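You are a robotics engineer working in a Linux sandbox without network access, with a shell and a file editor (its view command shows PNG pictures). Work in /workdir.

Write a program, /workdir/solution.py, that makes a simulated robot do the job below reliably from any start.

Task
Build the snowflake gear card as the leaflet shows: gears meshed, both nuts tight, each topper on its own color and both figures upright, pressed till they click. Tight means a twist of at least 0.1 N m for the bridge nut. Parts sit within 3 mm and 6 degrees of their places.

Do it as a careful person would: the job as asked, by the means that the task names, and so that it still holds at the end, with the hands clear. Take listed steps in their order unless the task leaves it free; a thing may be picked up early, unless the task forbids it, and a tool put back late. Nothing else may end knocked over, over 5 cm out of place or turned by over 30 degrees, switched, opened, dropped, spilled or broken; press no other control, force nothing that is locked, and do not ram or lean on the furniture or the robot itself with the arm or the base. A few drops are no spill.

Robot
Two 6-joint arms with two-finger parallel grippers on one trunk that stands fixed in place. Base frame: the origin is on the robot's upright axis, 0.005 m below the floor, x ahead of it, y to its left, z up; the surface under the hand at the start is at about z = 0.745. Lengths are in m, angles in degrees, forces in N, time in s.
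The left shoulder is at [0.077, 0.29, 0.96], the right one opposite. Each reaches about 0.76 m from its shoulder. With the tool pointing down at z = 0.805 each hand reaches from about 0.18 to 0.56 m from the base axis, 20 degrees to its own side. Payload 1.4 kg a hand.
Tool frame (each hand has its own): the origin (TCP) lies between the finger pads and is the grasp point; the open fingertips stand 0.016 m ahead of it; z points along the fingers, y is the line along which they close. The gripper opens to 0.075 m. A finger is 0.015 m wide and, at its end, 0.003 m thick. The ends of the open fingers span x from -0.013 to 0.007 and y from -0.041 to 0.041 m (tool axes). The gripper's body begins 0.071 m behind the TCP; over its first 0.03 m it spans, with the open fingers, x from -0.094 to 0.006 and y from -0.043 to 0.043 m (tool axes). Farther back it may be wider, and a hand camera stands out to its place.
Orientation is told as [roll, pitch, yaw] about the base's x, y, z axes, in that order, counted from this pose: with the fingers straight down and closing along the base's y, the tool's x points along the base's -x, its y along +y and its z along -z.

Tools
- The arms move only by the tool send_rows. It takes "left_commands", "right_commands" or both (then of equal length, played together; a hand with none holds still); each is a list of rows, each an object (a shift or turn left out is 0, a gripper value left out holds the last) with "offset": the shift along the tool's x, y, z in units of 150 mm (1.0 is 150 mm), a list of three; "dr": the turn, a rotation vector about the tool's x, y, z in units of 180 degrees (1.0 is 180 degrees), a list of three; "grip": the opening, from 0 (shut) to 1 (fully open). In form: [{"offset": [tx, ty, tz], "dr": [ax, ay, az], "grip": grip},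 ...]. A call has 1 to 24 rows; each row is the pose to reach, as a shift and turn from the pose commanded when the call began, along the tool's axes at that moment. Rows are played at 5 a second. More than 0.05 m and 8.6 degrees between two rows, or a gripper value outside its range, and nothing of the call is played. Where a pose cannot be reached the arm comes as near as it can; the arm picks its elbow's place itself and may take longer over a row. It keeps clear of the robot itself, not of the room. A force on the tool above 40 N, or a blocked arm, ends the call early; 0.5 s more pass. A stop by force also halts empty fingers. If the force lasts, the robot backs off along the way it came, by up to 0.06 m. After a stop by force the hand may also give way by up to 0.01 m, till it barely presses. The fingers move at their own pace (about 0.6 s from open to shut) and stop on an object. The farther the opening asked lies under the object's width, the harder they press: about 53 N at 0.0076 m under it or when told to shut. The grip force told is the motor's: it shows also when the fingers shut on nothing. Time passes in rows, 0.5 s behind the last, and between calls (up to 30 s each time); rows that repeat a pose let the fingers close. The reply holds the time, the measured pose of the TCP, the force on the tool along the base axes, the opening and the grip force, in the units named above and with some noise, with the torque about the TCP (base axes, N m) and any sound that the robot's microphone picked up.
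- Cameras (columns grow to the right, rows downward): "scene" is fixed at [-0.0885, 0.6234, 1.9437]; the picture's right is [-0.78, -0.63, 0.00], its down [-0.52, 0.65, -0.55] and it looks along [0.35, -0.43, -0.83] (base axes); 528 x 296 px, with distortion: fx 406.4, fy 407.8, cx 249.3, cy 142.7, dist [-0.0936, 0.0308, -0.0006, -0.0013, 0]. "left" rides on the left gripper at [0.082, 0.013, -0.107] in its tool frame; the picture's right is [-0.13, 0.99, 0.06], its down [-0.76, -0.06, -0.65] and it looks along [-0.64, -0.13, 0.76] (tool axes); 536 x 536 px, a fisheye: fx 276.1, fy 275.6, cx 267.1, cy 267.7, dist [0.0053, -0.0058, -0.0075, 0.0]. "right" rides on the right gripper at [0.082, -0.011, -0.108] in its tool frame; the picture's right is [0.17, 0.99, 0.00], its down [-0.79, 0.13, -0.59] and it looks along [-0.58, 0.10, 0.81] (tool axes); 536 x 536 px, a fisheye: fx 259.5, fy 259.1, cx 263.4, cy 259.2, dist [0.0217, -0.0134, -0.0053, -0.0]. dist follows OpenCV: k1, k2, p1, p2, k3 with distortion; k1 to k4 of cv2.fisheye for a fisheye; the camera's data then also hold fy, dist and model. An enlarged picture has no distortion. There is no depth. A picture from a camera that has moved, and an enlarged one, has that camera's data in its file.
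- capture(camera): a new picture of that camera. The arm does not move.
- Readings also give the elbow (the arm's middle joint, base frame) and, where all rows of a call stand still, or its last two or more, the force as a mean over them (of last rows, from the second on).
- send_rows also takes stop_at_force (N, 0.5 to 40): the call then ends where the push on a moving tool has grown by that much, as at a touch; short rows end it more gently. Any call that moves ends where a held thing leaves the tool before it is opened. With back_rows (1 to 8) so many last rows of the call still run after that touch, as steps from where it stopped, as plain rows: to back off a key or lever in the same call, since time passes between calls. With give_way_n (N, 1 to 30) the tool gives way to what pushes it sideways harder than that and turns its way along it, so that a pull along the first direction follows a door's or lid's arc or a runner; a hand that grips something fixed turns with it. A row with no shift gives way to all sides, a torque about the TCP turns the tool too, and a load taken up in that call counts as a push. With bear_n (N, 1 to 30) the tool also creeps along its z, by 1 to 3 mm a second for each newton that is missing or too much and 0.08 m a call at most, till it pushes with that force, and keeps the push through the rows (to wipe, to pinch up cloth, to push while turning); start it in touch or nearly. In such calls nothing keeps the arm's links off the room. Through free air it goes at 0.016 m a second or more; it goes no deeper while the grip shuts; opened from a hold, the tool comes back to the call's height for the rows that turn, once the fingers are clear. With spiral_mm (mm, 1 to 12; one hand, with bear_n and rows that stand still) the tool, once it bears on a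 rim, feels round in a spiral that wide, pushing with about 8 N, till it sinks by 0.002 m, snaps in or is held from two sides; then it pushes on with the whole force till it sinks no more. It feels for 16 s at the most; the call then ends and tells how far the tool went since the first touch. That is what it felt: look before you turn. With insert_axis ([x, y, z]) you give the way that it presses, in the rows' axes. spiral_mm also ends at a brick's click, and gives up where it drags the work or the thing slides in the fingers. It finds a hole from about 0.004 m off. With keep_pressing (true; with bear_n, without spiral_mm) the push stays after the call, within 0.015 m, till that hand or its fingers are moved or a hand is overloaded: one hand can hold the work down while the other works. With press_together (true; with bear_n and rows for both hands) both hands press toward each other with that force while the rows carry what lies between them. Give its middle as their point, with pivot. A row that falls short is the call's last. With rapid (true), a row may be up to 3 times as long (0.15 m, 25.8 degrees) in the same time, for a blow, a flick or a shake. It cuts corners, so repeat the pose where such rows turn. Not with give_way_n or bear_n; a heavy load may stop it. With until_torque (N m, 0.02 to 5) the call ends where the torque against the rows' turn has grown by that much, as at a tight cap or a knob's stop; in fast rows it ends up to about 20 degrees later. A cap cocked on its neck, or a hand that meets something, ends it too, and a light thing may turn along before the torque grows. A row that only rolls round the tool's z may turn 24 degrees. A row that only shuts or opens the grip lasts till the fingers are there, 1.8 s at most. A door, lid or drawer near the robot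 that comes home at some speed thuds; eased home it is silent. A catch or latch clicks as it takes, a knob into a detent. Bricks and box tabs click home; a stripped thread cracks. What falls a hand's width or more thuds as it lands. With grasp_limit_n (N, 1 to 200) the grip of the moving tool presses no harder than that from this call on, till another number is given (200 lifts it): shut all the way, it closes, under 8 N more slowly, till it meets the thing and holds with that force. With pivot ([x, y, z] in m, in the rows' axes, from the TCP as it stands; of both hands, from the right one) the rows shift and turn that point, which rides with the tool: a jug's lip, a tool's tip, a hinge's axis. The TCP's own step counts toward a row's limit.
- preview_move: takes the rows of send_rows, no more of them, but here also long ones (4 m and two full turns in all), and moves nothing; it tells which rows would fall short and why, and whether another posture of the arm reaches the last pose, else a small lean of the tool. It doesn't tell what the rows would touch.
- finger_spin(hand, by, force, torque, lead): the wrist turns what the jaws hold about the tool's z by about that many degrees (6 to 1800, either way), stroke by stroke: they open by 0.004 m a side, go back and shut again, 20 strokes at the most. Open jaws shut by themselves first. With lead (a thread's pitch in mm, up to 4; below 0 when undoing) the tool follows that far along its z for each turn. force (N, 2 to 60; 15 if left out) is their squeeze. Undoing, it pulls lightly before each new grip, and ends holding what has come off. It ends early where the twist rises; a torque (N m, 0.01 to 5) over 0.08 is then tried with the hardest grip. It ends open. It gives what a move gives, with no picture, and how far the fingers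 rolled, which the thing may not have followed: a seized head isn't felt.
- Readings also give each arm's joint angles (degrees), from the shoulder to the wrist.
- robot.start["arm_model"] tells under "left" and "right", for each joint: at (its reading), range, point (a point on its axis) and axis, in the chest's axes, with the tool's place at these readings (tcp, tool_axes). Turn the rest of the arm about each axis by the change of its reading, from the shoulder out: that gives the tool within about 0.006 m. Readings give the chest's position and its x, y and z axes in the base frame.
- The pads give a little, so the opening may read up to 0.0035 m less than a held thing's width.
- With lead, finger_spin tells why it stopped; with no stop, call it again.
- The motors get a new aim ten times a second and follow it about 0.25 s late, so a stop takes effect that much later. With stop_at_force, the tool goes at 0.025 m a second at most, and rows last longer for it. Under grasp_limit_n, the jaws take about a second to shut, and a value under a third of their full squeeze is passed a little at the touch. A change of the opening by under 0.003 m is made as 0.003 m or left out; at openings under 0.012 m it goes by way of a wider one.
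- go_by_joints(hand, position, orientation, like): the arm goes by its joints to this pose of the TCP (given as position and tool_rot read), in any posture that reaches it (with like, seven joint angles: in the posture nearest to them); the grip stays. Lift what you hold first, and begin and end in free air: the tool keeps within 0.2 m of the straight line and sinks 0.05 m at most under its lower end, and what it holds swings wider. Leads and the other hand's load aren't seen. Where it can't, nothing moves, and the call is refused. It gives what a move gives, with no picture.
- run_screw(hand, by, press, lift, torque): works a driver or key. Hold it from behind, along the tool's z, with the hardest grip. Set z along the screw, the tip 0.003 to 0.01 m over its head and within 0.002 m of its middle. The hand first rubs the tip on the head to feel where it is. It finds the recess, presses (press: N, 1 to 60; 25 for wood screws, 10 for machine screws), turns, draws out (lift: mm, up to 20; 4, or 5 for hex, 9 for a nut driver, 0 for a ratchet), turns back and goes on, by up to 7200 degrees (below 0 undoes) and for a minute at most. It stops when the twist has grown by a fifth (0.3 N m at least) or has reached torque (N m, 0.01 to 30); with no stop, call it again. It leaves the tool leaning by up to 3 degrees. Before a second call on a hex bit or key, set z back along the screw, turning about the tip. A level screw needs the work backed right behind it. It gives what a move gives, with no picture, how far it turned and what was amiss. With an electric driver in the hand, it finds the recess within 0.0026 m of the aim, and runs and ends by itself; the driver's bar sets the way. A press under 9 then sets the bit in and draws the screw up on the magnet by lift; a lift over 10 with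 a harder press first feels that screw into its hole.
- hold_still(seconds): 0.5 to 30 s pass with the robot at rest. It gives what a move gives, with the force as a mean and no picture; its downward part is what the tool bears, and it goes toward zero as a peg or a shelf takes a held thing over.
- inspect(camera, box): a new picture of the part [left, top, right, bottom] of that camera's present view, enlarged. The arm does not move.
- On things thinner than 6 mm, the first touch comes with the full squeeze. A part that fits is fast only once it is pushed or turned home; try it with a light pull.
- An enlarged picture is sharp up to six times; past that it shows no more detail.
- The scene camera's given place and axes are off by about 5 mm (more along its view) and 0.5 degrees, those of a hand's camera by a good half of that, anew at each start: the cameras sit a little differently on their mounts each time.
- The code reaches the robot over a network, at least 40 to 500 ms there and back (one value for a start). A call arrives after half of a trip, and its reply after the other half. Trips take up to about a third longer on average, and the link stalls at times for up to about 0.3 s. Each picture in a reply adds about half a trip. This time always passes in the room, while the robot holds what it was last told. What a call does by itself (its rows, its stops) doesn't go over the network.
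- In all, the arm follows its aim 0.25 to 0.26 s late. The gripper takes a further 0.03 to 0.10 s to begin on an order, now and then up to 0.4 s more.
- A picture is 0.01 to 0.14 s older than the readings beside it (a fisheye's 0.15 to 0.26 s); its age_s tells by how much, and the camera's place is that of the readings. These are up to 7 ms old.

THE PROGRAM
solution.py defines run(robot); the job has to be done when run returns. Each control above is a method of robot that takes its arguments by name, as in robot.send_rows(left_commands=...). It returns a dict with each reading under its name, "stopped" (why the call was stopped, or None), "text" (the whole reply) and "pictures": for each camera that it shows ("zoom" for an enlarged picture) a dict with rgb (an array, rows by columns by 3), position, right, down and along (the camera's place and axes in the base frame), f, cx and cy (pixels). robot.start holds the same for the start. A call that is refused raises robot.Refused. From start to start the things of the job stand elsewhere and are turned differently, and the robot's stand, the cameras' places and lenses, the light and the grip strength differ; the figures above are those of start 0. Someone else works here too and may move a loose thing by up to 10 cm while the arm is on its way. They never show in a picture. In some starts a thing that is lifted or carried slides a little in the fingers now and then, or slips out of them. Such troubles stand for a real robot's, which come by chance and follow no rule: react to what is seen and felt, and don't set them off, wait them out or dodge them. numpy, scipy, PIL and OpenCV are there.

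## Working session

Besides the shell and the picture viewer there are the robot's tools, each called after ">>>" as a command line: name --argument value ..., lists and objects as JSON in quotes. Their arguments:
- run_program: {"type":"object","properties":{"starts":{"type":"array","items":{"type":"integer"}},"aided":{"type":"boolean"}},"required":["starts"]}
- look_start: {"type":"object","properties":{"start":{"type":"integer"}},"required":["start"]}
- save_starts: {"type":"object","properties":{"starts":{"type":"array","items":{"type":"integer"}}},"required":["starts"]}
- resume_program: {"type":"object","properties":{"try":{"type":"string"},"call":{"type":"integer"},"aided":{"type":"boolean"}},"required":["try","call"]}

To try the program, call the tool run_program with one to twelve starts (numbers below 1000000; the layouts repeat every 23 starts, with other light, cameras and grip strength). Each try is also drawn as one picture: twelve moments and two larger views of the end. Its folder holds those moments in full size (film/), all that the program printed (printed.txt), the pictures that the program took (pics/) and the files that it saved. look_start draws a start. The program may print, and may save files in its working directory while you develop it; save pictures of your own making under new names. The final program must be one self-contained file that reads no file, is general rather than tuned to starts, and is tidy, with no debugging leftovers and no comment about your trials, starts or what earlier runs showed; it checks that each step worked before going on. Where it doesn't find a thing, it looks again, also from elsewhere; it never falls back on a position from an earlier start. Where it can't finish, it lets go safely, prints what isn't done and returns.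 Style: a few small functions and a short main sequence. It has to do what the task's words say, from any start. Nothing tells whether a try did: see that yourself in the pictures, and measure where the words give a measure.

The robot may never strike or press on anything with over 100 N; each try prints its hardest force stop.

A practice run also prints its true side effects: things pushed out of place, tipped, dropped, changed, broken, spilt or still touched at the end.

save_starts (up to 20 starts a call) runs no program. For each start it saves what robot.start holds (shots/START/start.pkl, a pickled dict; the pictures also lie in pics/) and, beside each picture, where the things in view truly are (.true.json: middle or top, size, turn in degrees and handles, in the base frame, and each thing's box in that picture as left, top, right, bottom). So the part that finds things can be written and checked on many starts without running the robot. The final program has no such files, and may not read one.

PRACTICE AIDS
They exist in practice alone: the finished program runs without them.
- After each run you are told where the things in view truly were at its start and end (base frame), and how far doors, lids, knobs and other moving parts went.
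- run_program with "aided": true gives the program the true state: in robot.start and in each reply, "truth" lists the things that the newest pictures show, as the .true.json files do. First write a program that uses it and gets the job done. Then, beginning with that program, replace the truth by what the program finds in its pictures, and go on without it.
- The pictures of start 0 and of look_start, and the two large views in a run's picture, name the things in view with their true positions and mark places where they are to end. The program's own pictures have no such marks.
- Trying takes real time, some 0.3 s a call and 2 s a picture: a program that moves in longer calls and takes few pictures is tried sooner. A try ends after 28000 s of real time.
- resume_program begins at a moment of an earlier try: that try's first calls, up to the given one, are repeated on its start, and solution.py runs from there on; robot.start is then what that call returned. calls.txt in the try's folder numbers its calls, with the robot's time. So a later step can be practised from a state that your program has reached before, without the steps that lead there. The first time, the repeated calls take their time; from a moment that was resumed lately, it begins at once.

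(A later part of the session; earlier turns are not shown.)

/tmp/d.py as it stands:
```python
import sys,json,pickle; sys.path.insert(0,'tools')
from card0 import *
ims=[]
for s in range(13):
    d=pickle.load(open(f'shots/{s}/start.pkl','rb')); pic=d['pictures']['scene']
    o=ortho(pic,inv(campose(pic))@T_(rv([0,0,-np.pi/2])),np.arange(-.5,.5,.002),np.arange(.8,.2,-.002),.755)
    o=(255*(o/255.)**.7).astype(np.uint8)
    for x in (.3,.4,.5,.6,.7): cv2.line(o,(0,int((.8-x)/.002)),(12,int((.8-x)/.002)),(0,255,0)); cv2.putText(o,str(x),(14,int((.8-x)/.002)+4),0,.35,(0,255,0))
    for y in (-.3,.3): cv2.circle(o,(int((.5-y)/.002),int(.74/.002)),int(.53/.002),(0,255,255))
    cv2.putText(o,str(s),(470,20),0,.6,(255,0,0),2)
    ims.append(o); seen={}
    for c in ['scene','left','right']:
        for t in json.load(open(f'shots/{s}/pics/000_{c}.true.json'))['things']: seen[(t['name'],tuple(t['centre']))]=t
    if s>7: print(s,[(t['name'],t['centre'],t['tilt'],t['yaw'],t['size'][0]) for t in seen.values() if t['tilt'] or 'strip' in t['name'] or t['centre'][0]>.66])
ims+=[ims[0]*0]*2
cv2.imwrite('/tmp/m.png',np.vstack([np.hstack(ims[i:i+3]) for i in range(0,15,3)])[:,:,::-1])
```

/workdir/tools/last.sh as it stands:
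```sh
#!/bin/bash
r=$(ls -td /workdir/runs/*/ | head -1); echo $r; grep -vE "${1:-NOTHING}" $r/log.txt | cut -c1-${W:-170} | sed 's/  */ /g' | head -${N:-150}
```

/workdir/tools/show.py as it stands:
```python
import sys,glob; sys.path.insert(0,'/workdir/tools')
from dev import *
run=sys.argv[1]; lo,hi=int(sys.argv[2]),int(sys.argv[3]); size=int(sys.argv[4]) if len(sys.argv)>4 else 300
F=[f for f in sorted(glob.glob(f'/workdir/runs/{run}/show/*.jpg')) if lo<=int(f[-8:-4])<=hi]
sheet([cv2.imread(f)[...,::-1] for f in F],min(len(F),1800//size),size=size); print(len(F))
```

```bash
def examine(bench, part):
    arm = bench.nearest_arm(part.pose[:3, 3])
    bench.overlook(arm, part.pose[:3, 3], 210, lean=10 * DEG, ahead=15 * DEG)
    sight(bench, arm, part)


def pick(bench, part, goal):
    """Takes a part in a way that suits its goal, and lifts it."""
    cost, arm, grip, width = best_grip(bench, part, goal)
    LOG("PICK", part.kind.name, part.colour, "%.1f" % cost, arm.name, "lean %.0f" % (np.arcsin(-grip[2, 0]) / DEG), part.pose[:3, 3])
    if cost == np.inf:
        raise Trouble("the part cannot be taken")
    above, opening = (part.kind.height - part.kind.holds[0, 2]) * bench.unit + 9, width + 2 * PLAY
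    opening += 2 * np.clip(bench.clearance(apply(part.pose @ grip, hand_points(arm, opening + 8)), part) - 1, 0, 4)
    bench.travel(arm, raised(part.pose @ grip, above + 14), opening=opening + 20)
    sight(bench, arm, part)
    arm.glide(raised(part.pose @ grip, above), opening=opening)
    bias = np.zeros(3)
    for _ in range(4):
        miss = arm.lower(part.pose @ grip, above, bias)
        if norm(miss / (2.5, 2.5, 1.5)) < 1:
            break
        bias -= .6 * miss
    arm.grip(0)
    LOG("  gripped %.1f of %.1f" % (arm.width, width), (arm.pose - part.pose @ grip)[:3, 3])
    bench.load = Load(bench, arm, part, inv(arm.pose) @ part.pose, inv(bench.card) @ goal)
    arm.lift(30)
    bench.load.look()
    return bench.load


def put_down(load):
    """Sets a held part down at a free place."""
    load.carry(25)
    with contextlib.suppress(Trouble):
        load.look()
    load.arm.lower(load.hand(), 25, -2.5 * Z)
    load.let_go()


def relay(bench, part, place):
    if place is None:
        raise Trouble("there is no way to move the " + part.kind.name)
    put_down(pick(bench, part, place))


def set_aside(bench, part):
    examine(bench, part)
    relay(bench, part, best_stop(bench, part)[1])


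def seek(bench, kind, colour, goal):
    """The loose part of a kind and colour nearest to a goal. If none is known: looks again, also under the strip."""
    for turn in (50, -50, 0, None):
        if parts := [part for part in bench.loose if part.kind is kind and part.colour == colour]:
            return min(parts, key=lambda part: norm((part.pose - goal)[:3, 3]))
        if turn is None:
            return None
        for strip in [part for part in bench.loose if part.kind is STRIP and not turn]:
            set_aside(bench, strip)
        survey(bench, turn * DEG)


def clear_the_way(bench, part, goal):
    """Moves what hems a part in, or the part itself, till one grip will take it to its goal."""
    for _ in range(5):
        examine(bench, part)
        if covers := [other for room, other in neighbours(bench, part, range(2, 25, 2)) if room < -1]:
            set_aside(bench, covers[0])
            continue
        direct = best_grip(bench, part, goal)[0]
        detour, stop = best_stop(bench, part, goal) if direct > 11 else (np.inf, None)
        LOG("WAY", part.kind.name, "%.1f %.1f" % (direct, detour))
        if direct < detour + 4:
            return
        if detour < np.inf:
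            relay(bench, part, stop)
        elif close := [other for room, other in neighbours(bench, part, [0]) if room < 30]:
            set_aside(bench, close[0])


def slide_on(load):
    """Lowers a part over its pin. Where it is held up, rubs it about, and tries anew a little to the side."""
    kind, bias, rub = load.part.kind, 0j, np.arange(1, 23) / 22
    height, foot = kind.slide * load.bench.unit
    twist = kind.period / 2 if kind in GEARS else 1 * DEG if kind is STRIP else 3 * DEG
    for attempt in range(12):
        aim, top = .35 * attempt ** .5 * np.exp(2.4j * attempt), height + 6
        load.arm.glide(load.hand(top, 0, aim + bias), 5)
        load.bench.find_card(load.arm)
        load.look()
        load.move([(top + (foot - 1.5 - top) * share, 0, aim + bias) for share in np.r_[0, 0, eased(int((top - foot) / 2) + 3)]])
        height, _, aside = load.offset()
        if height > foot + 1.5:
            sweeps = 4 * np.sin(4 * np.pi * rub) * np.exp(1j * (np.pi * rub + attempt))
            load.move(zip(itertools.repeat(height - 5), twist * np.sin(2 * np.pi * rub), aim + sweeps))
        height, bias = load.offset()[0], .7 * bias + .4 * (aim - aside)
        if height < foot + 1.5:
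            LOG("  ON after", attempt)
            return
    raise Trouble("the part does not go on")


def press_home(load):
    """Presses a part harder and harder till it clicks. Tells whether it did."""
    arm, clicks = load.arm, load.arm.clicks
    for force in (8, 15, 22, 28, 34, 40):
        with contextlib.suppress(Stopped):
            arm.press(force)
        LOG("   press", force, arm.clicks - clicks)
        if arm.clicks > clicks:
            break
    arm.press(0)
    return arm.clicks > clicks


def clear_hands(bench):
    """Opens the hands where they are, lifts them and parks them."""
    for arm in bench.arms:
        with contextlib.suppress(Trouble):
            arm.press(0)
            arm.grip(arm.width + 2 * PLAY + 2)
            arm.lift(40 * (arm.pose[2, 3] < 850))
    for arm in bench.arms:
        with contextlib.suppress(Trouble):
            bench.park(arm)
    bench.load = bench.working = None


def recover(bench):
    """After a mishap: puts down what is still held, clears the hands and finds the card again."""
    if (load := bench.load) and load.arm.width > 3 and load.part in bench.loose:
        with contextlib.suppress(Trouble):
            places = free_places(bench, load.part)
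            costs = awkwardness(bench, load.arm, places @ inv(load.held), load.part)
            load.seat = inv(bench.card) @ places[costs.argmin()]
            put_down(load)
    clear_hands(bench)
    for arm in bench.arms:
        with contextlib.suppress(Trouble):
            bench.travel(arm, overview_pose(arm), opening=75)
            return bench.find_card(arm)


# ---------------------------------------------------------------- tightening a nut

HOLDING_FORCE = 14    # N on the card
SEATING_TWIST = .13   # N m at which a stroke ends
TIGHT_TWIST = .2      # N m beyond the joints' friction


def hold_card(bench, arm, swept):
    pose = holding_pose(bench, arm, swept)
    bench.travel(arm, raised(bench.card @ pose, 40), opening=0)
    bench.find_card(arm)
    arm.lower(bench.card @ pose, 40, -Z)
    arm.press(HOLDING_FORCE)


def nut_height(load):
    """How high the nut between the open fingers stands over its seat."""
    bench, arm = load.bench, load.arm
    bench.find_card(arm)
    pose = bench.card @ bench.built[load.part]
    shot = arm.zoom(apply(pose, Z * 8), 26)
    seen, share = max((fit(shot, NUT, inv(shot.pose) @ pose, bench.unit, reaches + (8, 5, 3, 2), (.1, .1, 2, 1e-3, 1e-3, 1e-4))
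                       for reaches in ((), (16, 12), (32, 24, 16, 12))), key=lambda found: found[1])
    height = (inv(bench.card @ load.seat) @ shot.pose @ seen)[2, 3]
    LOG("  nut %.2f" % share, (inv(bench.card @ load.seat) @ shot.pose @ seen)[:3, 3], pose[:2, 3])
    if share < .4:
        SHOW(shot, NUT, seen)
        raise Trouble("the nut is not on its stud")
    bench.built[load.part] = raised(load.seat, height)
    return height


def pull_tight(load, span, friction):
    """Turns a seated nut on in small steps, as far as the stroke goes. Tells whether the twist was reached."""
    load.arm.partner.press(HOLDING_FORCE)
    height, turn, aside = load.offset()
    turn = wrap(turn + span / 2) - span / 2
    for angle in np.arange(turn, max(-span, turn - 36 * DEG), -3 * DEG):
        load.move([(height, angle, aside)])
        if load.arm.twist - friction > TIGHT_TWIST:
            return True
    return False


def run_down(load, span):
    """Turns a nut stroke by stroke till it is tight."""
    bench, arm, frictions = load.bench, load.arm, [.05]
    home, opening = bench.card @ load.seat, arm.width
    for _ in range(int(12 * 2 * np.pi / span)):
        height = nut_height(load)
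        homeward = np.clip((inv(bench.card) @ home - load.seat)[:2, 3], -4, 4) @ (1, 1j)
        load.move([(height,)])
        arm.grip(0)
        steps = [(height - share, -span * share, homeward * share) for share in np.linspace(0, 1, int(span / (7.9 * DEG)) + 2)[1:]]
        if load.move(steps, until_torque=SEATING_TWIST):
            frictions.append(arm.twist)
        elif pull_tight(load, span, np.median(frictions)):
            arm.grip(opening)
            return nut_height(load) < 1.5
        arm.grip(opening)
        turn = wrap(load.offset()[1] + span / 2) - span / 2
        load.move([(height, turn * (1 - share)) for share in eased(int(abs(turn) / (6 * DEG)) + 2)])
    return False


E
cat > src/h_main.py <<'E'
# ---------------------------------------------------------------- the leaflet's steps

def fit_part(bench, kind, spot, height=0, turn=0, colour=None):
    """Fetches a part and puts it on its pin at a spot of the card."""
    seat = frame(np.array([*spot, height]) * bench.unit, Z * turn)
    if any(part.kind is kind and norm((place - seat)[:2, 3]) < 5 for part, place in bench.built.items()):
        return
    part = seek(bench, kind, colour, bench.card @ seat)
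    if part is None:
        raise LookupError("it is nowhere to be seen")
    clear_the_way(bench, part, bench.card @ seat)
    load = pick(bench, part, bench.card @ seat)
    load.carry(kind.slide[0] * bench.unit + 20)
    bench.find_card(load.arm)
    load.look()
    slide_on(load)
    if kind in (TOPPER, MAN, MUG) and not press_home(load):
        raise Trouble("the part does not click")
    if kind in (TOPPER, MAN, MUG, NUT):
        bench.add(part, raised(load.seat, kind.slide[1] * bench.unit * (kind is NUT)))
        load.let_go()
    elif load.let_go():
        bench.add(part, inv(bench.card) @ part.pose)
    else:
        raise Trouble("the part does not sit right")


def fit_gear(bench, n):
    """Puts gear n on its pin, turned so that its teeth fall into the gaps of the one before."""
    turn = 0
    for part, seat in bench.built.items():
        if n and part.kind is GEARS[n - 1]:
            line = np.arctan2(*np.subtract(PINS[n], PINS[n - 1])[::-1])
            turn = line + np.pi + (np.pi + (line - yaw(seat)) * TEETH[n - 1]) / TEETH[n]
    fit_part(bench, GEARS[n], PINS[n], turn=turn)


def tighten(bench, side):
    """Screws the nut on one side down, while the other hand holds the card."""
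    arm = bench.arms[side]
    nut = next(part for part, seat in bench.built.items() if part.kind is NUT and seat[0, 3] * arm.side < 0)
    grip, span = widest_stroke(bench, arm, nut)
    seat = raised(bench.built[nut], NUT_SEAT * bench.unit - bench.built[nut][2, 3])
    load, opening = Load(bench, arm, nut, inv(grip), seat), NUT.holds[0, 4] * bench.unit + 13
    swept = np.vstack([apply(load.hand(0, turn), hand_points(arm, opening)) for turn in np.linspace(0, -span, 13)])
    hold_card(bench, arm.partner, swept)
    bench.swing(arm, raised(nut.pose @ grip, 30), opening=opening)
    bench.find_card(arm)
    arm.lower(nut.pose @ grip, 30)
    if not run_down(load, span):
        raise Trouble("the nut does not come tight on the strip")
    clear_hands(bench)


def leaflet_steps():
    """Each step's name, its function and that function's arguments."""
    sides = list(enumerate(["left", "right"]))
    return [*[(colour + " gear", fit_gear, n) for n, colour in enumerate(COLOURS)],
            *[(side + " spacer", fit_part, SPACER, STUDS[n]) for n, side in sides],
            ("bridge strip", fit_part, STRIP, np.mean(STUDS, 0), SPACER.height),
            *[step for n, side in sides for step in ((side + " nut", fit_part, NUT, STUDS[n], NUT_SEAT),
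                                                     (f"tightening the {side} nut", tighten, n))],
            *[(COLOURS[n] + " topper", fit_part, TOPPER, PINS[n], TOPPER_SEAT, 0, COLOURS[n]) for n in reversed(range(6))],
            ("gingerbread man", fit_part, MAN, PEGS[0]),
            ("mug", fit_part, MUG, PEGS[1])]


def persist(bench, tries, step, *arguments):
    """Does a step; after a mishap, tidies up and does it again."""
    for left in reversed(range(tries)):
        try:
            return step(bench, *arguments)
        except Trouble:
            LOG("TROUBLE", left, TRACE())
            recover(bench)
            if not left:
                raise


def run(robot):
    bench, to_do = Bench(robot), leaflet_steps()
    try:
        persist(bench, 3, calibrate)
        survey(bench)
        while to_do:
            persist(bench, 8, *to_do[0][1:])
            to_do.pop(0)
        print("The card is built.")
    except (Trouble, LookupError) as trouble:
        print(f"Stopped: {trouble}. Not done: {', '.join(step[0] for step in to_do)}.")
    finally:
        clear_hands(bench)
E
python3 - <<'E'
def sub(p,a,b):
    s=open(p).read(); assert s.count(a)==1,(p,a,s.count(a)); open(p,'w').write(s.replace(a,b))
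sub('/workdir/src/c_kit.py',"HEADINGS = ","NUT_SEAT, TOPPER_SEAT = 12.4, 15.4\nHEADINGS = ")
sub('/workdir/src/e_bench.py',"    def wanted(self):",'''    def add(self, part, place):
        self.loose.remove(part)
        self.built[part], part.pose = place, self.card @ place

    def wanted(self):''')
p='/workdir/tools/dev.py'
sub(p,"m.LOG=m.SHOW=lambda *a,**k:None","m.LOG=m.SHOW=m.TRACK=m.TRACE=lambda *a,**k:None")
sub(p,"p=L.Part(K[n],pose); p.merit","p=L.Part(K[n],pose@L.frame(L.X*2.6*B.unit*(n=='mug'))); p.merit")
E
cat > tools/ed.py <<'E'
def sub(p,a,b):
    p='/workdir/'+p; s=open(p).read(); assert s.count(a)==1,(p,a,s.count(a)); open(p,'w').write(s.replace(a,b))
def cut(p,a,b,new):
    p='/workdir/'+p; s=open(p).read(); i=s.index(a); j=s.index(b,i) if b else len(s); open(p,'w').write(s[:i]+new+s[j:])
E
cat > /tmp/p2.py <<'E'
import sys; sys.path.insert(0,'/workdir/tools')
from dev import *
L=load(); from lib import *
for st in map(int,sys.argv[1:]):
    B=bench(L,st); u=B.unit; t0=time.time(); o=[]; L.LOG=lambda *a:o.append(' '.join(map(str,a)))
    def fp(bench,kind,spot,height=0,turn=0,colour=None):
        seat=frame(np.array([*spot,height])*u,Z*turn); goal=B.card@seat
        ps=[p for p in B.loose if p.kind is kind and p.colour==colour]
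        if not ps: o.append('MISSING '+kind.name); return
        p=seek(B,kind,colour,goal); cov=[q.kind.name for r,q in neighbours(B,p,range(2,25,2)) if r<-1]
        c,a,g,w=best_grip(B,p,goal); t=time.time(); d,stop=best_stop(B,p,goal) if c>11 else (np.inf,None)
        if c>7 or cov: o.append('%s%s %.0f %s%d'%(colour or '',kind.name,c,a.name[0],round(np.arcsin(-g[2,0])/DEG))+(' relay %.0f (%.0fs) from %s'%(d,time.time()-t,p.pose[:2,3].round()) if c>11 else '')+(' UNDER %s'%cov if cov else ''))
        B.add(p,seat)
    L.fit_part=fp
    for name,f,*args in leaflet_steps():
        if f is tighten:
            arm=B.arms[args[0]]; nut=list(B.built)[-1]
            try:
                g,span=widest_stroke(B,arm,nut); holding_pose(B,arm.partner,np.vstack([apply(nut.pose@frame(turn=Z*t)@g,hand_points(arm,37)) for t in np.linspace(0,-span,13)]))
            except Trouble as e: o.append(str(e))
        else: f(B,*args)
    print(st,B.card[:2,3].round(),'%.0fs'%(time.time()-t0),' | '.join(o).replace(' PLAN',''),flush=True)
E
(OMP_NUM_THREADS=1 python3 /tmp/p2.py 0 1 2 3 4 5 6 > /tmp/o1 2>&1 & OMP_NUM_THREADS=1 python3 /tmp/p2.py 7 8 9 10 11 12 > /tmp/o2 2>&1; wait); cat /tmp/o1 /tmp/o2 | sed -E 's/\[ *(-?[0-9]+)\.[0-9]* +-?[0-9.]+ +[0-9.]+ *\]/u\1/g'
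```

```text
0 [491.  56.] 4s STROKE 6.4 lean 10 span 180 | HOLD 6.3 u122 room 92 | STROKE 6.5 lean 10 span 180 | HOLD 5.7 u-65 room 58
1 [464. -19.] 5s STROKE 6.7 lean 10 span 180 | HOLD 6.5 u110 room 68 | STROKE 6.6 lean 10 span 180 | HOLD 6.7 u-111 room 68
2 [538. -18.] 3s strip 8 r-25 | STROKE 11.8 lean 25 span 105 | HOLD 5.4 u54 room 58 | STROKE 9.8 lean 20 span 120 | HOLD 6.4 u-106 room 72
3 [546.   7.] 4s strip inf l-45 relay 16 (1s) from [391.  -9.] | nut inf l-45 relay 6 (0s) from [ 476. -320.] | STROKE 10.3 lean 30 span 135 | HOLD 6.1 u120 room 101 | STROKE 13.5 lean 35 span 105 | HOLD 6.1 u-120 room 94 | tealtopper inf l-45 relay inf (0s) from [ 721. -291.] | greentopper 8 r45
4 [505.   2.] 4s pink gear inf l-45 relay inf (0s) from [720. 322.] | STROKE 6.4 lean 10 span 180 | HOLD 6.2 u119 room 87 | STROKE 6.5 lean 10 span 180 | HOLD 6.2 u-119 room 83 | redtopper 9 r35
5 [494. -11.] 5s STROKE 6.6 lean 10 span 180 | HOLD 6.3 u113 room 78 | STROKE 6.6 lean 10 span 180 | HOLD 6.4 u-114 room 77
6 [538.  16.] 4s strip 8 l45 | STROKE 9.6 lean 25 span 135 | HOLD 6.1 u124 room 104 | STROKE 12.3 lean 35 span 120 | HOLD 6.1 u-124 room 101 | mug 24 l-30 relay 2 (1s) from [384. 330.]
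7 [497.  67.] 5s strip inf l-45 relay 16 (1s) from [ 405. -227.] | STROKE 6.5 lean 10 span 180 | HOLD 6.6 u118 room 77 | STROKE 8.8 lean 20 span 150 | HOLD 6.0 u-116 room 97 | MISSING gingerbread man
8 [415.  61.] 5s STROKE 6.4 lean 10 span 180 | HOLD 6.5 u120 room 81 | STROKE 6.5 lean 10 span 180 | HOLD 6.2 u-120 room 92 | gingerbread man 8 r-20
9 [481.  10.] 6s STROKE 6.7 lean 10 span 180 | HOLD 7.3 u108 room 58 | STROKE 6.7 lean 10 span 180 | HOLD 6.8 u-107 room 62 | gingerbread man 16 r30 relay 4 (2s) from [ 272. -328.]
10 [542. -20.] 4s pink gear 7 l45 | strip 9 r-25 | STROKE 10.4 lean 25 span 135 | HOLD 6.2 u112 room 81 | STROKE 9.6 lean 20 span 120 | HOLD 6.1 u-112 room 94 | MISSING topper | gingerbread man 15 r25 relay 2 (1s) from [ 372. -336.]
11 [417.  43.] 6s spacer 7 r-20 | strip inf l-45 relay inf (1s) from [220. -39.] | STROKE 6.6 lean 10 span 180 | HOLD 6.8 u112 room 71 | STROKE 6.8 lean 10 span 180 | HOLD 6.3 u-111 room 79 | MISSING gingerbread man
12 [430. -92.] 5s STROKE 7.0 lean 10 span 180 | HOLD 6.2 u115 room 83 | STROKE 6.5 lean 10 span 180 | HOLD 6.7 u-115 room 75 | gingerbread man 7 r-10 | mug 7 l40
```

```bash
cd /workdir && ls && wc -l src/*.py && cat src/a_core.py
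```

```text
pics
runs
shots
solution.py
src
start0
tools
  287 src/a_core.py
  201 src/b_vision.py
  238 src/c_kit.py
   53 src/d_calib.py
  204 src/e_bench.py
  112 src/f_plan.py
  294 src/g_handle.py
   92 src/h_main.py
 1481 total
"""Builds the snowflake gear card.

Robot poses are in millimetres and radians. The kit is described in its own units (the card is
220 units long); how many millimetres a unit has is measured at the start.
"""
import contextlib
import functools
import itertools

import cv2
import numpy as np
from numpy.linalg import inv, norm
from scipy import fft, ndimage, optimize
from scipy.spatial import KDTree
from scipy.spatial.transform import Rotation

DEG = np.pi / 180
X, Y, Z = np.eye(3)


class Trouble(Exception):
    """A step did not work out."""


class Stopped(Trouble):
    """The robot ended a move early."""


# ---------------------------------------------------------------- geometry

def frame(shift=(0, 0, 0), turn=(0, 0, 0)):
    pose = np.eye(4)
    pose[:3, :3] = cv2.Rodrigues(np.array(turn, float))[0]
    pose[:3, 3] = shift
    return pose


def apply(pose, points):
    return np.asarray(points, float) @ pose[:3, :3].T + pose[:3, 3]


def apply_each(poses, points):
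    return points @ np.swapaxes(poses[..., :3, :3], -1, -2) + poses[..., None, :3, 3]


def rotvec(pose):
    return Rotation.from_matrix(pose[:3, :3]).as_rotvec()


def yaw(pose):
    return np.arctan2(pose[1, 0] - pose[0, 1], pose[0, 0] + pose[1, 1])


def tilt(pose):
    return np.arccos(min(1, pose[2, 2]))


def wrap(angle, period=2 * np.pi):
    return (angle + period / 2) % period - period / 2


def between(a, b, share):
    """The pose that share of the straight way from a to b."""
    step = inv(a) @ b
    return a @ frame(step[:3, 3] * share, rotvec(step) * share)


def raised(pose, height):
    return frame(Z * height) @ pose


def hand_pose(point, heading, lean):
    """Jaws level, the camera looking along heading, the fingers leaning that way by lean."""
    return frame(point, Z * heading) @ frame(turn=Y * (np.pi - lean))


# ---------------------------------------------------------------- arms

LINKS = [((0, 0, 0), Z), ((20, 0, 0), Y), ((0, 0, 264), Y), ((245, 0, 60), Y), ((0, 0, -73.9), X), ((0, 0, 0), Z)]
TOOL = frame((-44.5, 0, -166.4), Y * np.pi)
JOINT_RANGE = np.array([[-140, -85, -55, -175, -85, -116], [140, 110, 83, -3, 85, 116]]) * DEG
STIFFNESS = np.array([80, 80, 80, 10, 10, 10]) * 1e3      # N mm per radian
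FRICTION = np.array([.25, .8, .45, .36, .35, .32]) * DEG  # how far a joint trails its command
SAG = np.array([0, .1, .05, .04, 0, 0]) * DEG


class Arm:
    """One arm. `q` are the joints as read, `aim` as commanded; `pose` is where the hand truly is."""

    def __init__(self, robot, name):
        self.robot, self.name, self.partner = robot, name, None
        self.side = 1 if name == "left" else -1
        self.shoulder = np.array([60, 300 * self.side, 960.])
        self.errors = np.zeros((3, 6))                    # per joint: offset, flex, backlash
        self.slack, self.drift, self.fade = np.zeros(6), np.zeros(3), 50
        self.strain, self.clicks = 0, 0
        self.q = self.aim = self.joints(self.read_pose(robot.start))
        self.read(robot.start)
        self.mount = self.told_mount = inv(self.read_pose(robot.start)) @ camera_pose(robot.start["pictures"][name])

    def chain(self, q, jacobian=True):
        """The hand's pose, and the Jacobian, at joints q."""
        pose, points, axes = frame(self.shoulder), [], []
        for (shift, axis), angle in zip(LINKS, q):
            pose = pose @ frame(shift, axis * angle)
            points.append(pose[:3, 3])
            axes.append(pose[:3, :3] @ axis)
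        pose = pose @ TOOL
        return (pose, np.c_[np.cross(axes, pose[:3, 3] - points), axes].T) if jacobian else pose

    def joints(self, poses):
        """The joints that give a pose, or each of many; NaN beyond the arm's length."""
        wrist = np.moveaxis(poses @ inv(TOOL), (-2, -1), (0, 1))
        x, y, z = (wrist[n, 3] - self.shoulder[n] for n in range(3))
        swing = np.arctan2(y, x)
        outward = wrist[0] * np.cos(swing) + wrist[1] * np.sin(swing)
        across = wrist[1] * np.cos(swing) - wrist[0] * np.sin(swing)
        pitch = np.arctan2(outward[2], wrist[2, 2])
        out, up = np.hypot(x, y) - 20 + 73.9 * np.sin(pitch), z + 73.9 * np.cos(pitch)
        fore = np.hypot(245, 60)
        cosine = (out ** 2 + up ** 2 - 264 ** 2 - fore ** 2) / (2 * 264 * fore)
        bend = np.arccos(np.where(abs(cosine) < 1, cosine, np.nan))
        lift = np.arctan2(out, up) - np.arctan2(fore * np.sin(bend), 264 + fore * cosine)
        elbow = bend - np.arctan2(245, 60)
        return np.stack([swing, lift, elbow, pitch - lift - elbow, -np.arcsin(np.clip(across[2], -1, 1)),
                         np.arctan2(across[0], across[1])], -1)

    def error_terms(self, q, slack):
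        """What each joint's offset, flex under the hand's weight and backlash are multiplied by."""
        pose, jacobian = self.chain(q)
        lever = -jacobian.T @ np.r_[Z, np.cross(pose[:3, :3] @ (-40, 0, -120), Z)] / 500
        return np.array([np.ones(6), lever, slack])

    def drift_at(self, q):
        """The hand lies a fixed way from where its joints put it, but less so as the elbow straightens."""
        outward = abs(self.drift[0] * np.cos(q[..., :1]) + self.drift[1] * np.sin(q[..., :1])) + 1e-6
        return self.drift * np.minimum(1, self.fade * np.sin((q[..., 2:3] + 1.33) / 2) / outward)

    def true_pose(self, q, terms=None):
        terms = self.error_terms(q, self.slack) if terms is None else terms
        return frame(self.drift_at(q)) @ self.chain(q + (self.errors * terms).sum(0), False)

    @property
    def pose(self):
        return self.true_pose(self.q)

    def readings(self, poses, error):
        drift, moved = self.drift, poses.copy()
        for _ in range(8):
            moved[..., :3, 3] = poses[..., :3, 3] - drift
            q = self.joints(moved) - error
            drift, before = self.drift_at(q), drift
            if not (abs(drift - before) > .02).any():
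                break
        return q

    def solve(self, pose):
        """The joint readings at which the hand is truly at a pose."""
        q = self.readings(pose, np.array([1, .5, 0]) @ self.errors)
        return self.readings(pose, (self.errors * self.error_terms(q, self.slack)).sum(0)) if np.isfinite(q).all() else q

    def margin(self, poses):
        """How far the joints stay from their limits at each pose; negative where it is out of reach."""
        q = self.readings(poses, np.array([1, .5, 0]) @ self.errors)
        return np.nan_to_num(np.minimum(q - JOINT_RANGE[0], JOINT_RANGE[1] - q).min(-1), nan=-1)

    def read_pose(self, reply):
        turn = Rotation.from_euler("xyz", reply[self.name + "_tool_rot"], degrees=True).as_rotvec()
        return frame(np.multiply(reply[self.name + "_position"], 1000), turn) @ frame(turn=Y * np.pi)

    def note(self, pose):
        q = self.joints(pose)
        self.q, self.slack = q, np.clip(self.slack + (q - self.q) / (.2 * DEG), -1, 1)

    def read(self, reply):
        self.note(self.read_pose(reply))
        self.width, self.twist = reply[self.name + "_gripper_width"] * 1000, reply[self.name + "_torque"][2]
        self.clicks += any(line.startswith("heard") and ("snap" in line or "click" in line) for line in reply["text"].splitlines())
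        return reply

    def call(self, control, **arguments):
        try:
            return getattr(self.robot, control)(**arguments)
        except self.robot.Refused as refusal:
            raise Trouble(refusal) from None

    def resync(self, aim):
        """Commands an absolute pose, so that the commanded pose is known again."""
        pose, self.aim, self.strain = self.chain(aim, False), self.q, 0
        angles = Rotation.from_matrix((pose @ frame(turn=Y * np.pi))[:3, :3]).as_euler("xyz", degrees=True)
        with contextlib.suppress(Trouble):
            self.read(self.call("go_by_joints", hand=self.name, position=(pose[:3, 3] / 1000).tolist(), orientation=angles.tolist()))
            self.aim = aim

    def rows_needed(self, a, b):
        return int(np.max(norm((self.chain(a)[1] @ (b - a)).reshape(2, 3), axis=1) / (40, .14))) + 1

    def play(self, aims, opening=None, **options):
        """Commands the joint aims, five a second."""
        if not np.isfinite(aims).all():
            raise Trouble("out of reach")
        aims = [step for a, b in zip([self.aim] + aims, aims) for step in np.linspace(a, b, self.rows_needed(a, b) + 1)[1:]]
        grip = {} if opening is None else {"grip": float(np.clip(opening / 75, 0, 1))}
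        for first in range(0, len(aims), 24):
            batch, origin = aims[first:first + 24], inv(self.chain(self.aim, False))
            steps = [origin @ self.chain(aim, False) for aim in batch]
            rows = [{"offset": (s[:3, 3] / 150).round(9).tolist(), "dr": (rotvec(s) / np.pi).round(9).tolist(), **grip}
                    for s in steps]
            reply = self.read(self.call("send_rows", **{self.name + "_commands": rows}, **options))
            self.aim = batch[-1]
            if reply["stopped"] or "out of reach" in reply["text"]:
                self.partner.read(reply)
                for arm in (self.partner, self):
                    arm.resync(arm.q)
                raise Stopped(reply["stopped"]) if reply["stopped"] else Trouble("out of reach")

    def grip(self, opening):
        self.play([self.aim], opening)

    def press(self, force):
        """Pushes straight down with a force (N) on what the hand touches."""
        before, self.strain = self.strain, -force * self.chain(self.q)[1][2] / STIFFNESS
        self.play([self.aim + (self.strain - before) * share for share in (.25, .5, .75, 1, 1)])

    def follow(self, path, **options):
        """Runs through joint readings, leading each joint by its friction."""
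        aims, last, lead, self.strain = [], self.q, np.zeros(6), 0
        for q in path:
            lead, last = np.clip(lead + (q - last) / (.03 * DEG), -1, 1), q
            aims.append(q + lead * FRICTION - SAG)
        TRACK(self, path, lead)
        self.play(aims + aims[-1:], **options)
        TRACK(self)

    def swing(self, pose, dodge=lambda pose: pose, **options):
        """Goes to a pose, all joints together; dodge shifts each pose on the way out of harm."""
        q = self.solve(pose)
        if not np.isfinite(q).all():
            raise Trouble("out of reach")
        way = [self.true_pose(self.q + (q - self.q) * s) for s in np.linspace(0, 1, 30)]
        way = np.array([self.q] + [self.solve(dodge(step)) for step in way] + [q])
        way = way[np.isfinite(way).all(1)]
        speeds = np.array([self.chain(a)[1] @ (b - a) for a, b in zip(way, way[1:])])
        rows = np.r_[0, np.cumsum(np.maximum(norm(speeds[:, :3], axis=1) / 20, norm(speeds[:, 3:], axis=1) / (4 * DEG)))]
        times = eased(int(rows[-1]) + 2) * rows[-1]
        self.follow(np.transpose([np.interp(times, rows, joint) for joint in way.T]), **options)

    def glide(self, pose, pace=8, **options):
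        """Goes to a pose along a straight line, by about pace mm a row."""
        here = self.pose
        step = inv(here) @ pose
        count = int(max(norm(step[:3, 3]) / pace, norm(rotvec(step)) / (4 * DEG))) + 2
        shift = self.q - self.solve(here)
        self.follow([self.solve(between(here, pose, s)) + shift for s in eased(count)], **options)

    def lift(self, height):
        self.glide(raised(self.pose, height))

    def lower(self, pose, height, bias=(0, 0, 0)):
        """Comes straight down to a pose from that height, aiming off by bias. Returns by how much it missed."""
        heights = height * np.r_[1, 1, 1 - eased(int(height / 3) + 2)]
        self.follow([self.solve(frame(Z * step + bias) @ pose) for step in heights])
        LOG("   lower %.0f" % height, (self.pose - pose)[:3, 3], "bias", np.array(bias))
        return (self.pose - pose)[:3, 3]

    def shot(self, picture):
        self.note(camera_pose(picture) @ inv(self.told_mount))
        return Shot(picture, self)

    def look(self):
        return self.shot(self.call("capture", camera=self.name)["pictures"][self.name])

    def zoom(self, point, radius):
        """An enlarged picture of what lies within radius of a point."""
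        lens = Shot(self.robot.start["pictures"][self.name], self)
        centre = apply(inv(lens.pose), point)
        pixels = lens.project(centre + radius * np.array([X, -X, Y, -Y]))
        half = np.clip(np.ptp(pixels, axis=0).max() / 2, 45, 200)
        middle = np.clip(pixels.mean(0), half, np.array(lens.rgb.shape[1::-1]) - half - 1)
        box = np.r_[middle - half, middle + half].astype(int).tolist()
        return self.shot(self.call("inspect", camera=self.name, box=box)["pictures"]["zoom"])


def eased(count):
    return (1 - np.cos(np.arange(1, count + 1) * np.pi / count)) / 2
```

```bash
cd /workdir && cat src/b_vision.py
```

```text
# ---------------------------------------------------------------- pictures

FINGER = np.array([(7, -.5, 15), (-3, -.5, 15), (7, 3, 15), (-3, 3, 15), (7, 23, -53), (7, 0, -70),
                   (-60, 0, -60), (-60, 12, -60)])


def camera_pose(picture):
    axes = np.array([picture["right"], picture["down"], picture["along"]]).T
    return frame(np.multiply(picture["position"], 1000), Rotation.from_matrix(axes).as_rotvec())


class Shot:
    """A picture from a hand camera, with the arm's state when it was taken."""

    def __init__(self, picture, arm):
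        self.arm, self.q, self.width = arm, arm.q, arm.width
        self.terms = arm.error_terms(arm.q, arm.slack)
        self.rgb = picture["rgb"]
        self.focal = np.array([picture["f"], picture.get("fy", picture["f"])])
        self.centre = np.array([picture["cx"], picture["cy"]])
        self.bend = np.r_[picture["dist"][::-1], 1] if picture.get("model") == "fisheye" else None
        self.clear = None

    @property
    def pose(self):
        return self.arm.true_pose(self.q, self.terms) @ self.arm.mount

    def project(self, points):
        """Pixels of points given in the camera's frame."""
        if self.bend is None:
            return points[..., :2] / np.maximum(points[..., 2:], 1) * self.focal + self.centre
        off_axis = norm(points[..., :2], axis=-1, keepdims=True) + 1e-9
        angle = np.minimum(np.arctan2(off_axis, points[..., 2:]), 1.4)
        return points[..., :2] / off_axis * angle * np.polyval(self.bend, angle ** 2) * self.focal + self.centre

    def shows(self, pixels):
        """Which pixels lie in the picture and not on the hand itself."""
        if self.clear is None:
            self.clear = self.unhidden()
        column, row = np.moveaxis(np.clip(pixels, 0, np.array(self.clear.shape[::-1]) - 1).round().astype(int), -1, 0)
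        return self.clear[row, column] > 0

    def unhidden(self):
        clear = np.zeros(self.rgb.shape[:2], np.uint8)
        clear[1:-1, 1:-1] = 1
        if self.bend is not None:
            rows, columns = np.indices(clear.shape)
            clear[np.hypot(columns - self.centre[0], rows - self.centre[1]) > 1.06 * self.focal[0]] = 0
        solids = [(FINGER + Y * self.width / 2) * (1, side, 1) for side in (1, -1)]
        for solid in solids + [list(itertools.product((7, -94), (55, -55), (-66, -160)))]:
            pixels = self.project(apply(inv(self.arm.mount), solid))
            cv2.fillConvexPoly(clear, cv2.convexHull(pixels.astype(np.int32)), 0)
        return cv2.erode(clear, np.ones((7, 7), np.uint8))

    def colours(self, pixels):
        return cv2.remap(self.rgb, pixels.astype(np.float32), None, cv2.INTER_CUBIC,
                         borderMode=cv2.BORDER_REPLICATE).astype(np.float32)

    def flattened(self, plane, xs, ys):
        """The picture laid onto a plane (a pose in the camera's frame), and where that is seen."""
        pixels = self.project(apply(plane, np.stack(np.meshgrid(xs, ys, 0), -1)[:, :, 0]))
        return self.colours(pixels), self.shows(pixels)


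# ---------------------------------------------------------------- edge models
# An edge sample is a row of: point, direction along the edge, and the way the colour changes across
# it from its left to its right as the camera sees it (zero where any change will do).

ANY, DARKER, LIGHTER = (0, 0, 0), (-.5, -1, -.25), (.5, 1, .25)


def polyline(corners, z=0, change=ANY, step=1.0, closed=True):
    corners = np.c_[corners.real, corners.imag] if np.iscomplexobj(corners) else np.array(corners, float)
    if corners.shape[1] == 2:
        corners = np.c_[corners, np.full(len(corners), z)]
    samples = []
    for a, b in list(zip(corners, np.roll(corners, -1, 0)))[:None if closed else -1]:
        count = max(1, round(norm(b - a) / step))
        samples += [np.r_[a + (b - a) * (n + .5) / count, (b - a) / norm(b - a), change] for n in range(count)]
    return np.array(samples)


def rectangle(x, y, *style):
    return polyline([(-x, -y), (x, -y), (x, y), (-x, y)], *style)


def circle(radius, z, change=ANY, centre=(0, 0), step=1.0):
    angles = np.linspace(0, 2 * np.pi, int(2 * np.pi * radius / step), endpoint=False)
    c, s, zero = np.cos(angles), np.sin(angles), 0 * angles
    return np.c_[centre[0] + radius * c, centre[1] + radius * s, zero + z, -s, c, zero, np.tile(change, (len(c), 1))]


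def flanks(post, eye):
    """The two upright outlines of a cylinder (x, y, radius, foot, top) seen from eye."""
    x, y, radius, foot, top = post
    toward = np.arctan2(eye[1] - y, eye[0] - x)
    spread = np.arccos(min(1, radius / np.hypot(eye[0] - x, eye[1] - y)))
    return np.array([(x + radius * np.cos(a), y + radius * np.sin(a), z, 0, 0, 1, *ANY)
                     for a in (toward - spread, toward + spread) for z in np.arange(foot + .5, top, .8)]).reshape(-1, 9)


def behind(points, posts, eye):
    """Which points the cylinders hide from eye."""
    hidden = np.zeros(len(points), bool)
    ray = eye - points
    for x, y, radius, foot, top in posts:
        low, high = ((level - points[:, 2]) / np.maximum(ray[:, 2], 1e-6) for level in (foot, top))
        offset = points[:, :2] - (x, y)
        nearest = np.clip(-(offset * ray[:, :2]).sum(1) / (ray[:, :2] ** 2).sum(1), np.maximum(low, 0), high)
        hidden |= (high > 1e-4) & (norm(offset + nearest[:, None] * ray[:, :2], axis=1) < radius - .05)
    return hidden


class Shape:
    """Edge samples, cylinders whose outlines count as edges too, and cylinders that only hide."""

    def __init__(self, edges, posts=(), covers=()):
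        self.edges, self.posts, self.covers = np.vstack(edges), list(posts), list(covers)

    def seen_from(self, eye):
        samples = np.vstack([self.edges] + [flanks(post, eye) for post in self.posts])
        return samples[~behind(samples[:, :3], self.posts + self.covers, eye)]


def find_edges(shot, pose, samples, reach):
    """Searches across each sample, up to reach pixels.

    Returns the edge's pixel, its normal, its strength, and how much it brightens along the normal (-1 to 1).
    """
    pixels = shot.project(apply(pose, samples[:, :3]))
    along = shot.project(apply(pose, samples[:, :3] + .01 * samples[:, 3:6])) - pixels
    normals = along[:, ::-1] * (-1, 1) / (norm(along, axis=1, keepdims=True) + 1e-12)
    steps = np.arange(-reach - 3, reach + 3.1, .5)
    profile = shot.colours(pixels[:, None] + steps[:, None] * normals[:, None])
    slope = ndimage.gaussian_filter1d(profile, 1.8, axis=1, order=1)
    change, rows = samples[:, None, 6:], np.arange(len(samples))
    response = np.where(change.any(2), (slope * change).sum(2), norm(slope, axis=2))
    peaks = np.maximum(response, 0) * (response == ndimage.maximum_filter1d(response, 3, axis=1))
    best = np.argmax((np.sqrt(peaks) * np.exp(-(steps / reach) ** 2 / 2))[:, 5:-5], 1) + 5
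    a, b, c = (response[rows, best + n] for n in (-1, 0, 1))
    found = steps[best] + np.clip((a - c) / (a - 2 * b + c - 1e-9), -1, 1) / 4
    before, after = (profile[rows, best + n].mean(1) + 10 for n in (-5, 5))
    edge = pixels + found[:, None] * normals
    a, b, c, d = (shot.colours((edge + i * normals + j * normals[:, ::-1] * (1, -1))[None])[0] for i in (-1, 1) for j in (-1, 1))
    aligned = norm(a - b + c - d, axis=1) < (.45 + .05 * reach) * norm(a + b - c - d, axis=1)
    return edge, normals, peaks[rows, best] * aligned, (after - before) / (after + before)


def fit(shot, shape, pose, unit, reaches, spread=(50, 50, 50, 1, 1, 1), own_hand=False):
    """Moves a shape's pose (in the camera's frame) onto the picture's edges.

    spread tells how far the pose given may be off along and about its own axes. Bright areas bleed into
    dark ones; by how much is fitted too. Returns the pose and the share of the edges in view that were met.
    """
    first, size, bleed = pose, np.diag([unit, unit, unit, 1]), 0
    prior, sharp = 1 / np.square([*spread, .5]), .5 if shot.bend is not None else 1.
    for reach in reaches:
        samples = shape.seen_from(inv(pose)[:3, 3] / unit)
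        samples = samples[shot.shows(shot.project(apply(pose @ size, samples[:, :3]))) | own_hand]
        if len(samples) < 20:
            return first, 0
        edge, normals, strength, rise = find_edges(shot, pose @ size, samples, reach)
        points = samples[:, :3] * unit

        def misses(shift=0):
            return ((shot.project(apply(pose, points + shift)) - edge) * normals).sum(1) - (bleed + .3) * rise

        pull = np.stack([misses(.01 * axis) - misses() for axis in (X, Y, Z)], 1) / .01
        jacobian = np.c_[pull, np.cross(points, pull), -rise]
        for width in (reach, reach / 2, max(reach / 4, sharp)):
            miss, moved = misses(), inv(first) @ pose
            weight = np.clip(strength / 4, 0, 1) / (1 + (miss / width) ** 2) ** 2 / (sharp + reach / 4) ** 2
            step = np.linalg.solve(jacobian.T * weight @ jacobian + np.diag(prior),
                                   -jacobian.T @ (weight * miss) - prior * np.r_[moved[:3, 3], rotvec(moved), bleed])
            pose, bleed = pose @ frame(step[:3], step[3:6]), bleed + step[6]
    return pose, np.mean((np.abs(misses()) < sharp) & (strength > 1))


def edge_field(shot, plane, unit, half):
    """The picture's edges on a plane, one cell a unit, as complex numbers of twice their angle."""
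    spots = (np.arange(-2 * half, 2 * half) - .5) / 2 * unit
    flat, seen = shot.flattened(inv(shot.pose) @ plane, spots, spots)
    flat = cv2.GaussianBlur(np.log(flat + 25), None, .8)
    slope = cv2.Sobel(flat, -1, 1, 0) + 1j * cv2.Sobel(flat, -1, 0, 1)
    energy = (abs(slope) ** 2).sum(2)
    field = -(slope ** 2).sum(2) / (energy + .02 + 6 * np.median(np.r_[energy[seen], 0])) * seen
    return field.reshape(2 * half, 2, 2 * half, 2).mean((1, 3)).astype(np.complex64)


def matches(field, edges, span):
    """How well edges on a plane match an edge field at each cell, and at which angle within the span."""
    spectrum, scores = fft.fft2(field), []
    angles = span * np.linspace(-.5, .5, int(span * norm(edges[:, :2], axis=1).mean() / 1.3) + 1, endpoint=False)
    for angle in angles:
        spots, along = ((edges[:, n] + 1j * edges[:, n + 1]) * np.exp(1j * angle) for n in (0, 3))
        pattern = np.zeros_like(field)
        np.add.at(pattern, (spots.imag.round().astype(int), spots.real.round().astype(int)), along ** 2 / len(edges))
        scores.append(fft.ifft2(spectrum * fft.fft2(pattern).conj()).real)
    return np.max(scores, 0), angles[np.argmax(scores, 0)]
```

```bash
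cd /workdir && cat dev.py solution.py last.sh ed.py show.py
```

```text
import sys; sys.path.insert(0,'/workdir/tools')
from dev import *
def run(robot):
    L,R=setup(robot); D=L.DEG; inv=np.linalg.inv; Z=L.Z; frame=L.frame
    B,_=load_state(L,R,'/workdir/runs/019_start12/state_221.pkl'); u=B.unit
    try:
      top=lambda c:min([p for p in B.loose if p.kind is L.TOPPER],key=lambda p:p.off_colour(c))
      one=lambda k:[p for p in B.loose if p.kind is k][0]
      for p in(top('green'),one(L.MAN),one(L.MUG)):
        home=p.pose
        a,held=L.pick(B,p,home); b=B.arms[a is B.arms[0]]
        pt=np.array([400,40*a.side,930.]); B.swing(a,L.hand_pose(pt,-70*D*a.side,85*D))
        pt=(a.pose@held)[:3,3]; n=-(a.pose@held)[:3,2]; R.log('normal',n)
        T=L.hand_pose((0,0,0),np.arctan2(-n[1],-n[0])-20*D*a.side,85*D); T[:3,3]=pt+n*200-(T@b.mount)[:3,3]
        B.swing(b,T,opening=75); R.tag=(p.kind.name,a.pose@held); s=b.zoom(pt,32); L.SHOW(s,p.kind,inv(s.pose)@a.pose@held); R.tag=None; B.park(b)
        B.swing(a,L.raised(home,30)@inv(held)); a.lower(home@inv(held),30); a.play([a.aim],a.width+9); a.glide(L.raised(a.pose,40))
    except Exception: R.log(traceback.format_exc())cat: dev.py: No such file or directory
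cat: last.sh: No such file or directory
cat: ed.py: No such file or directory
cat: show.py: No such file or directory
```

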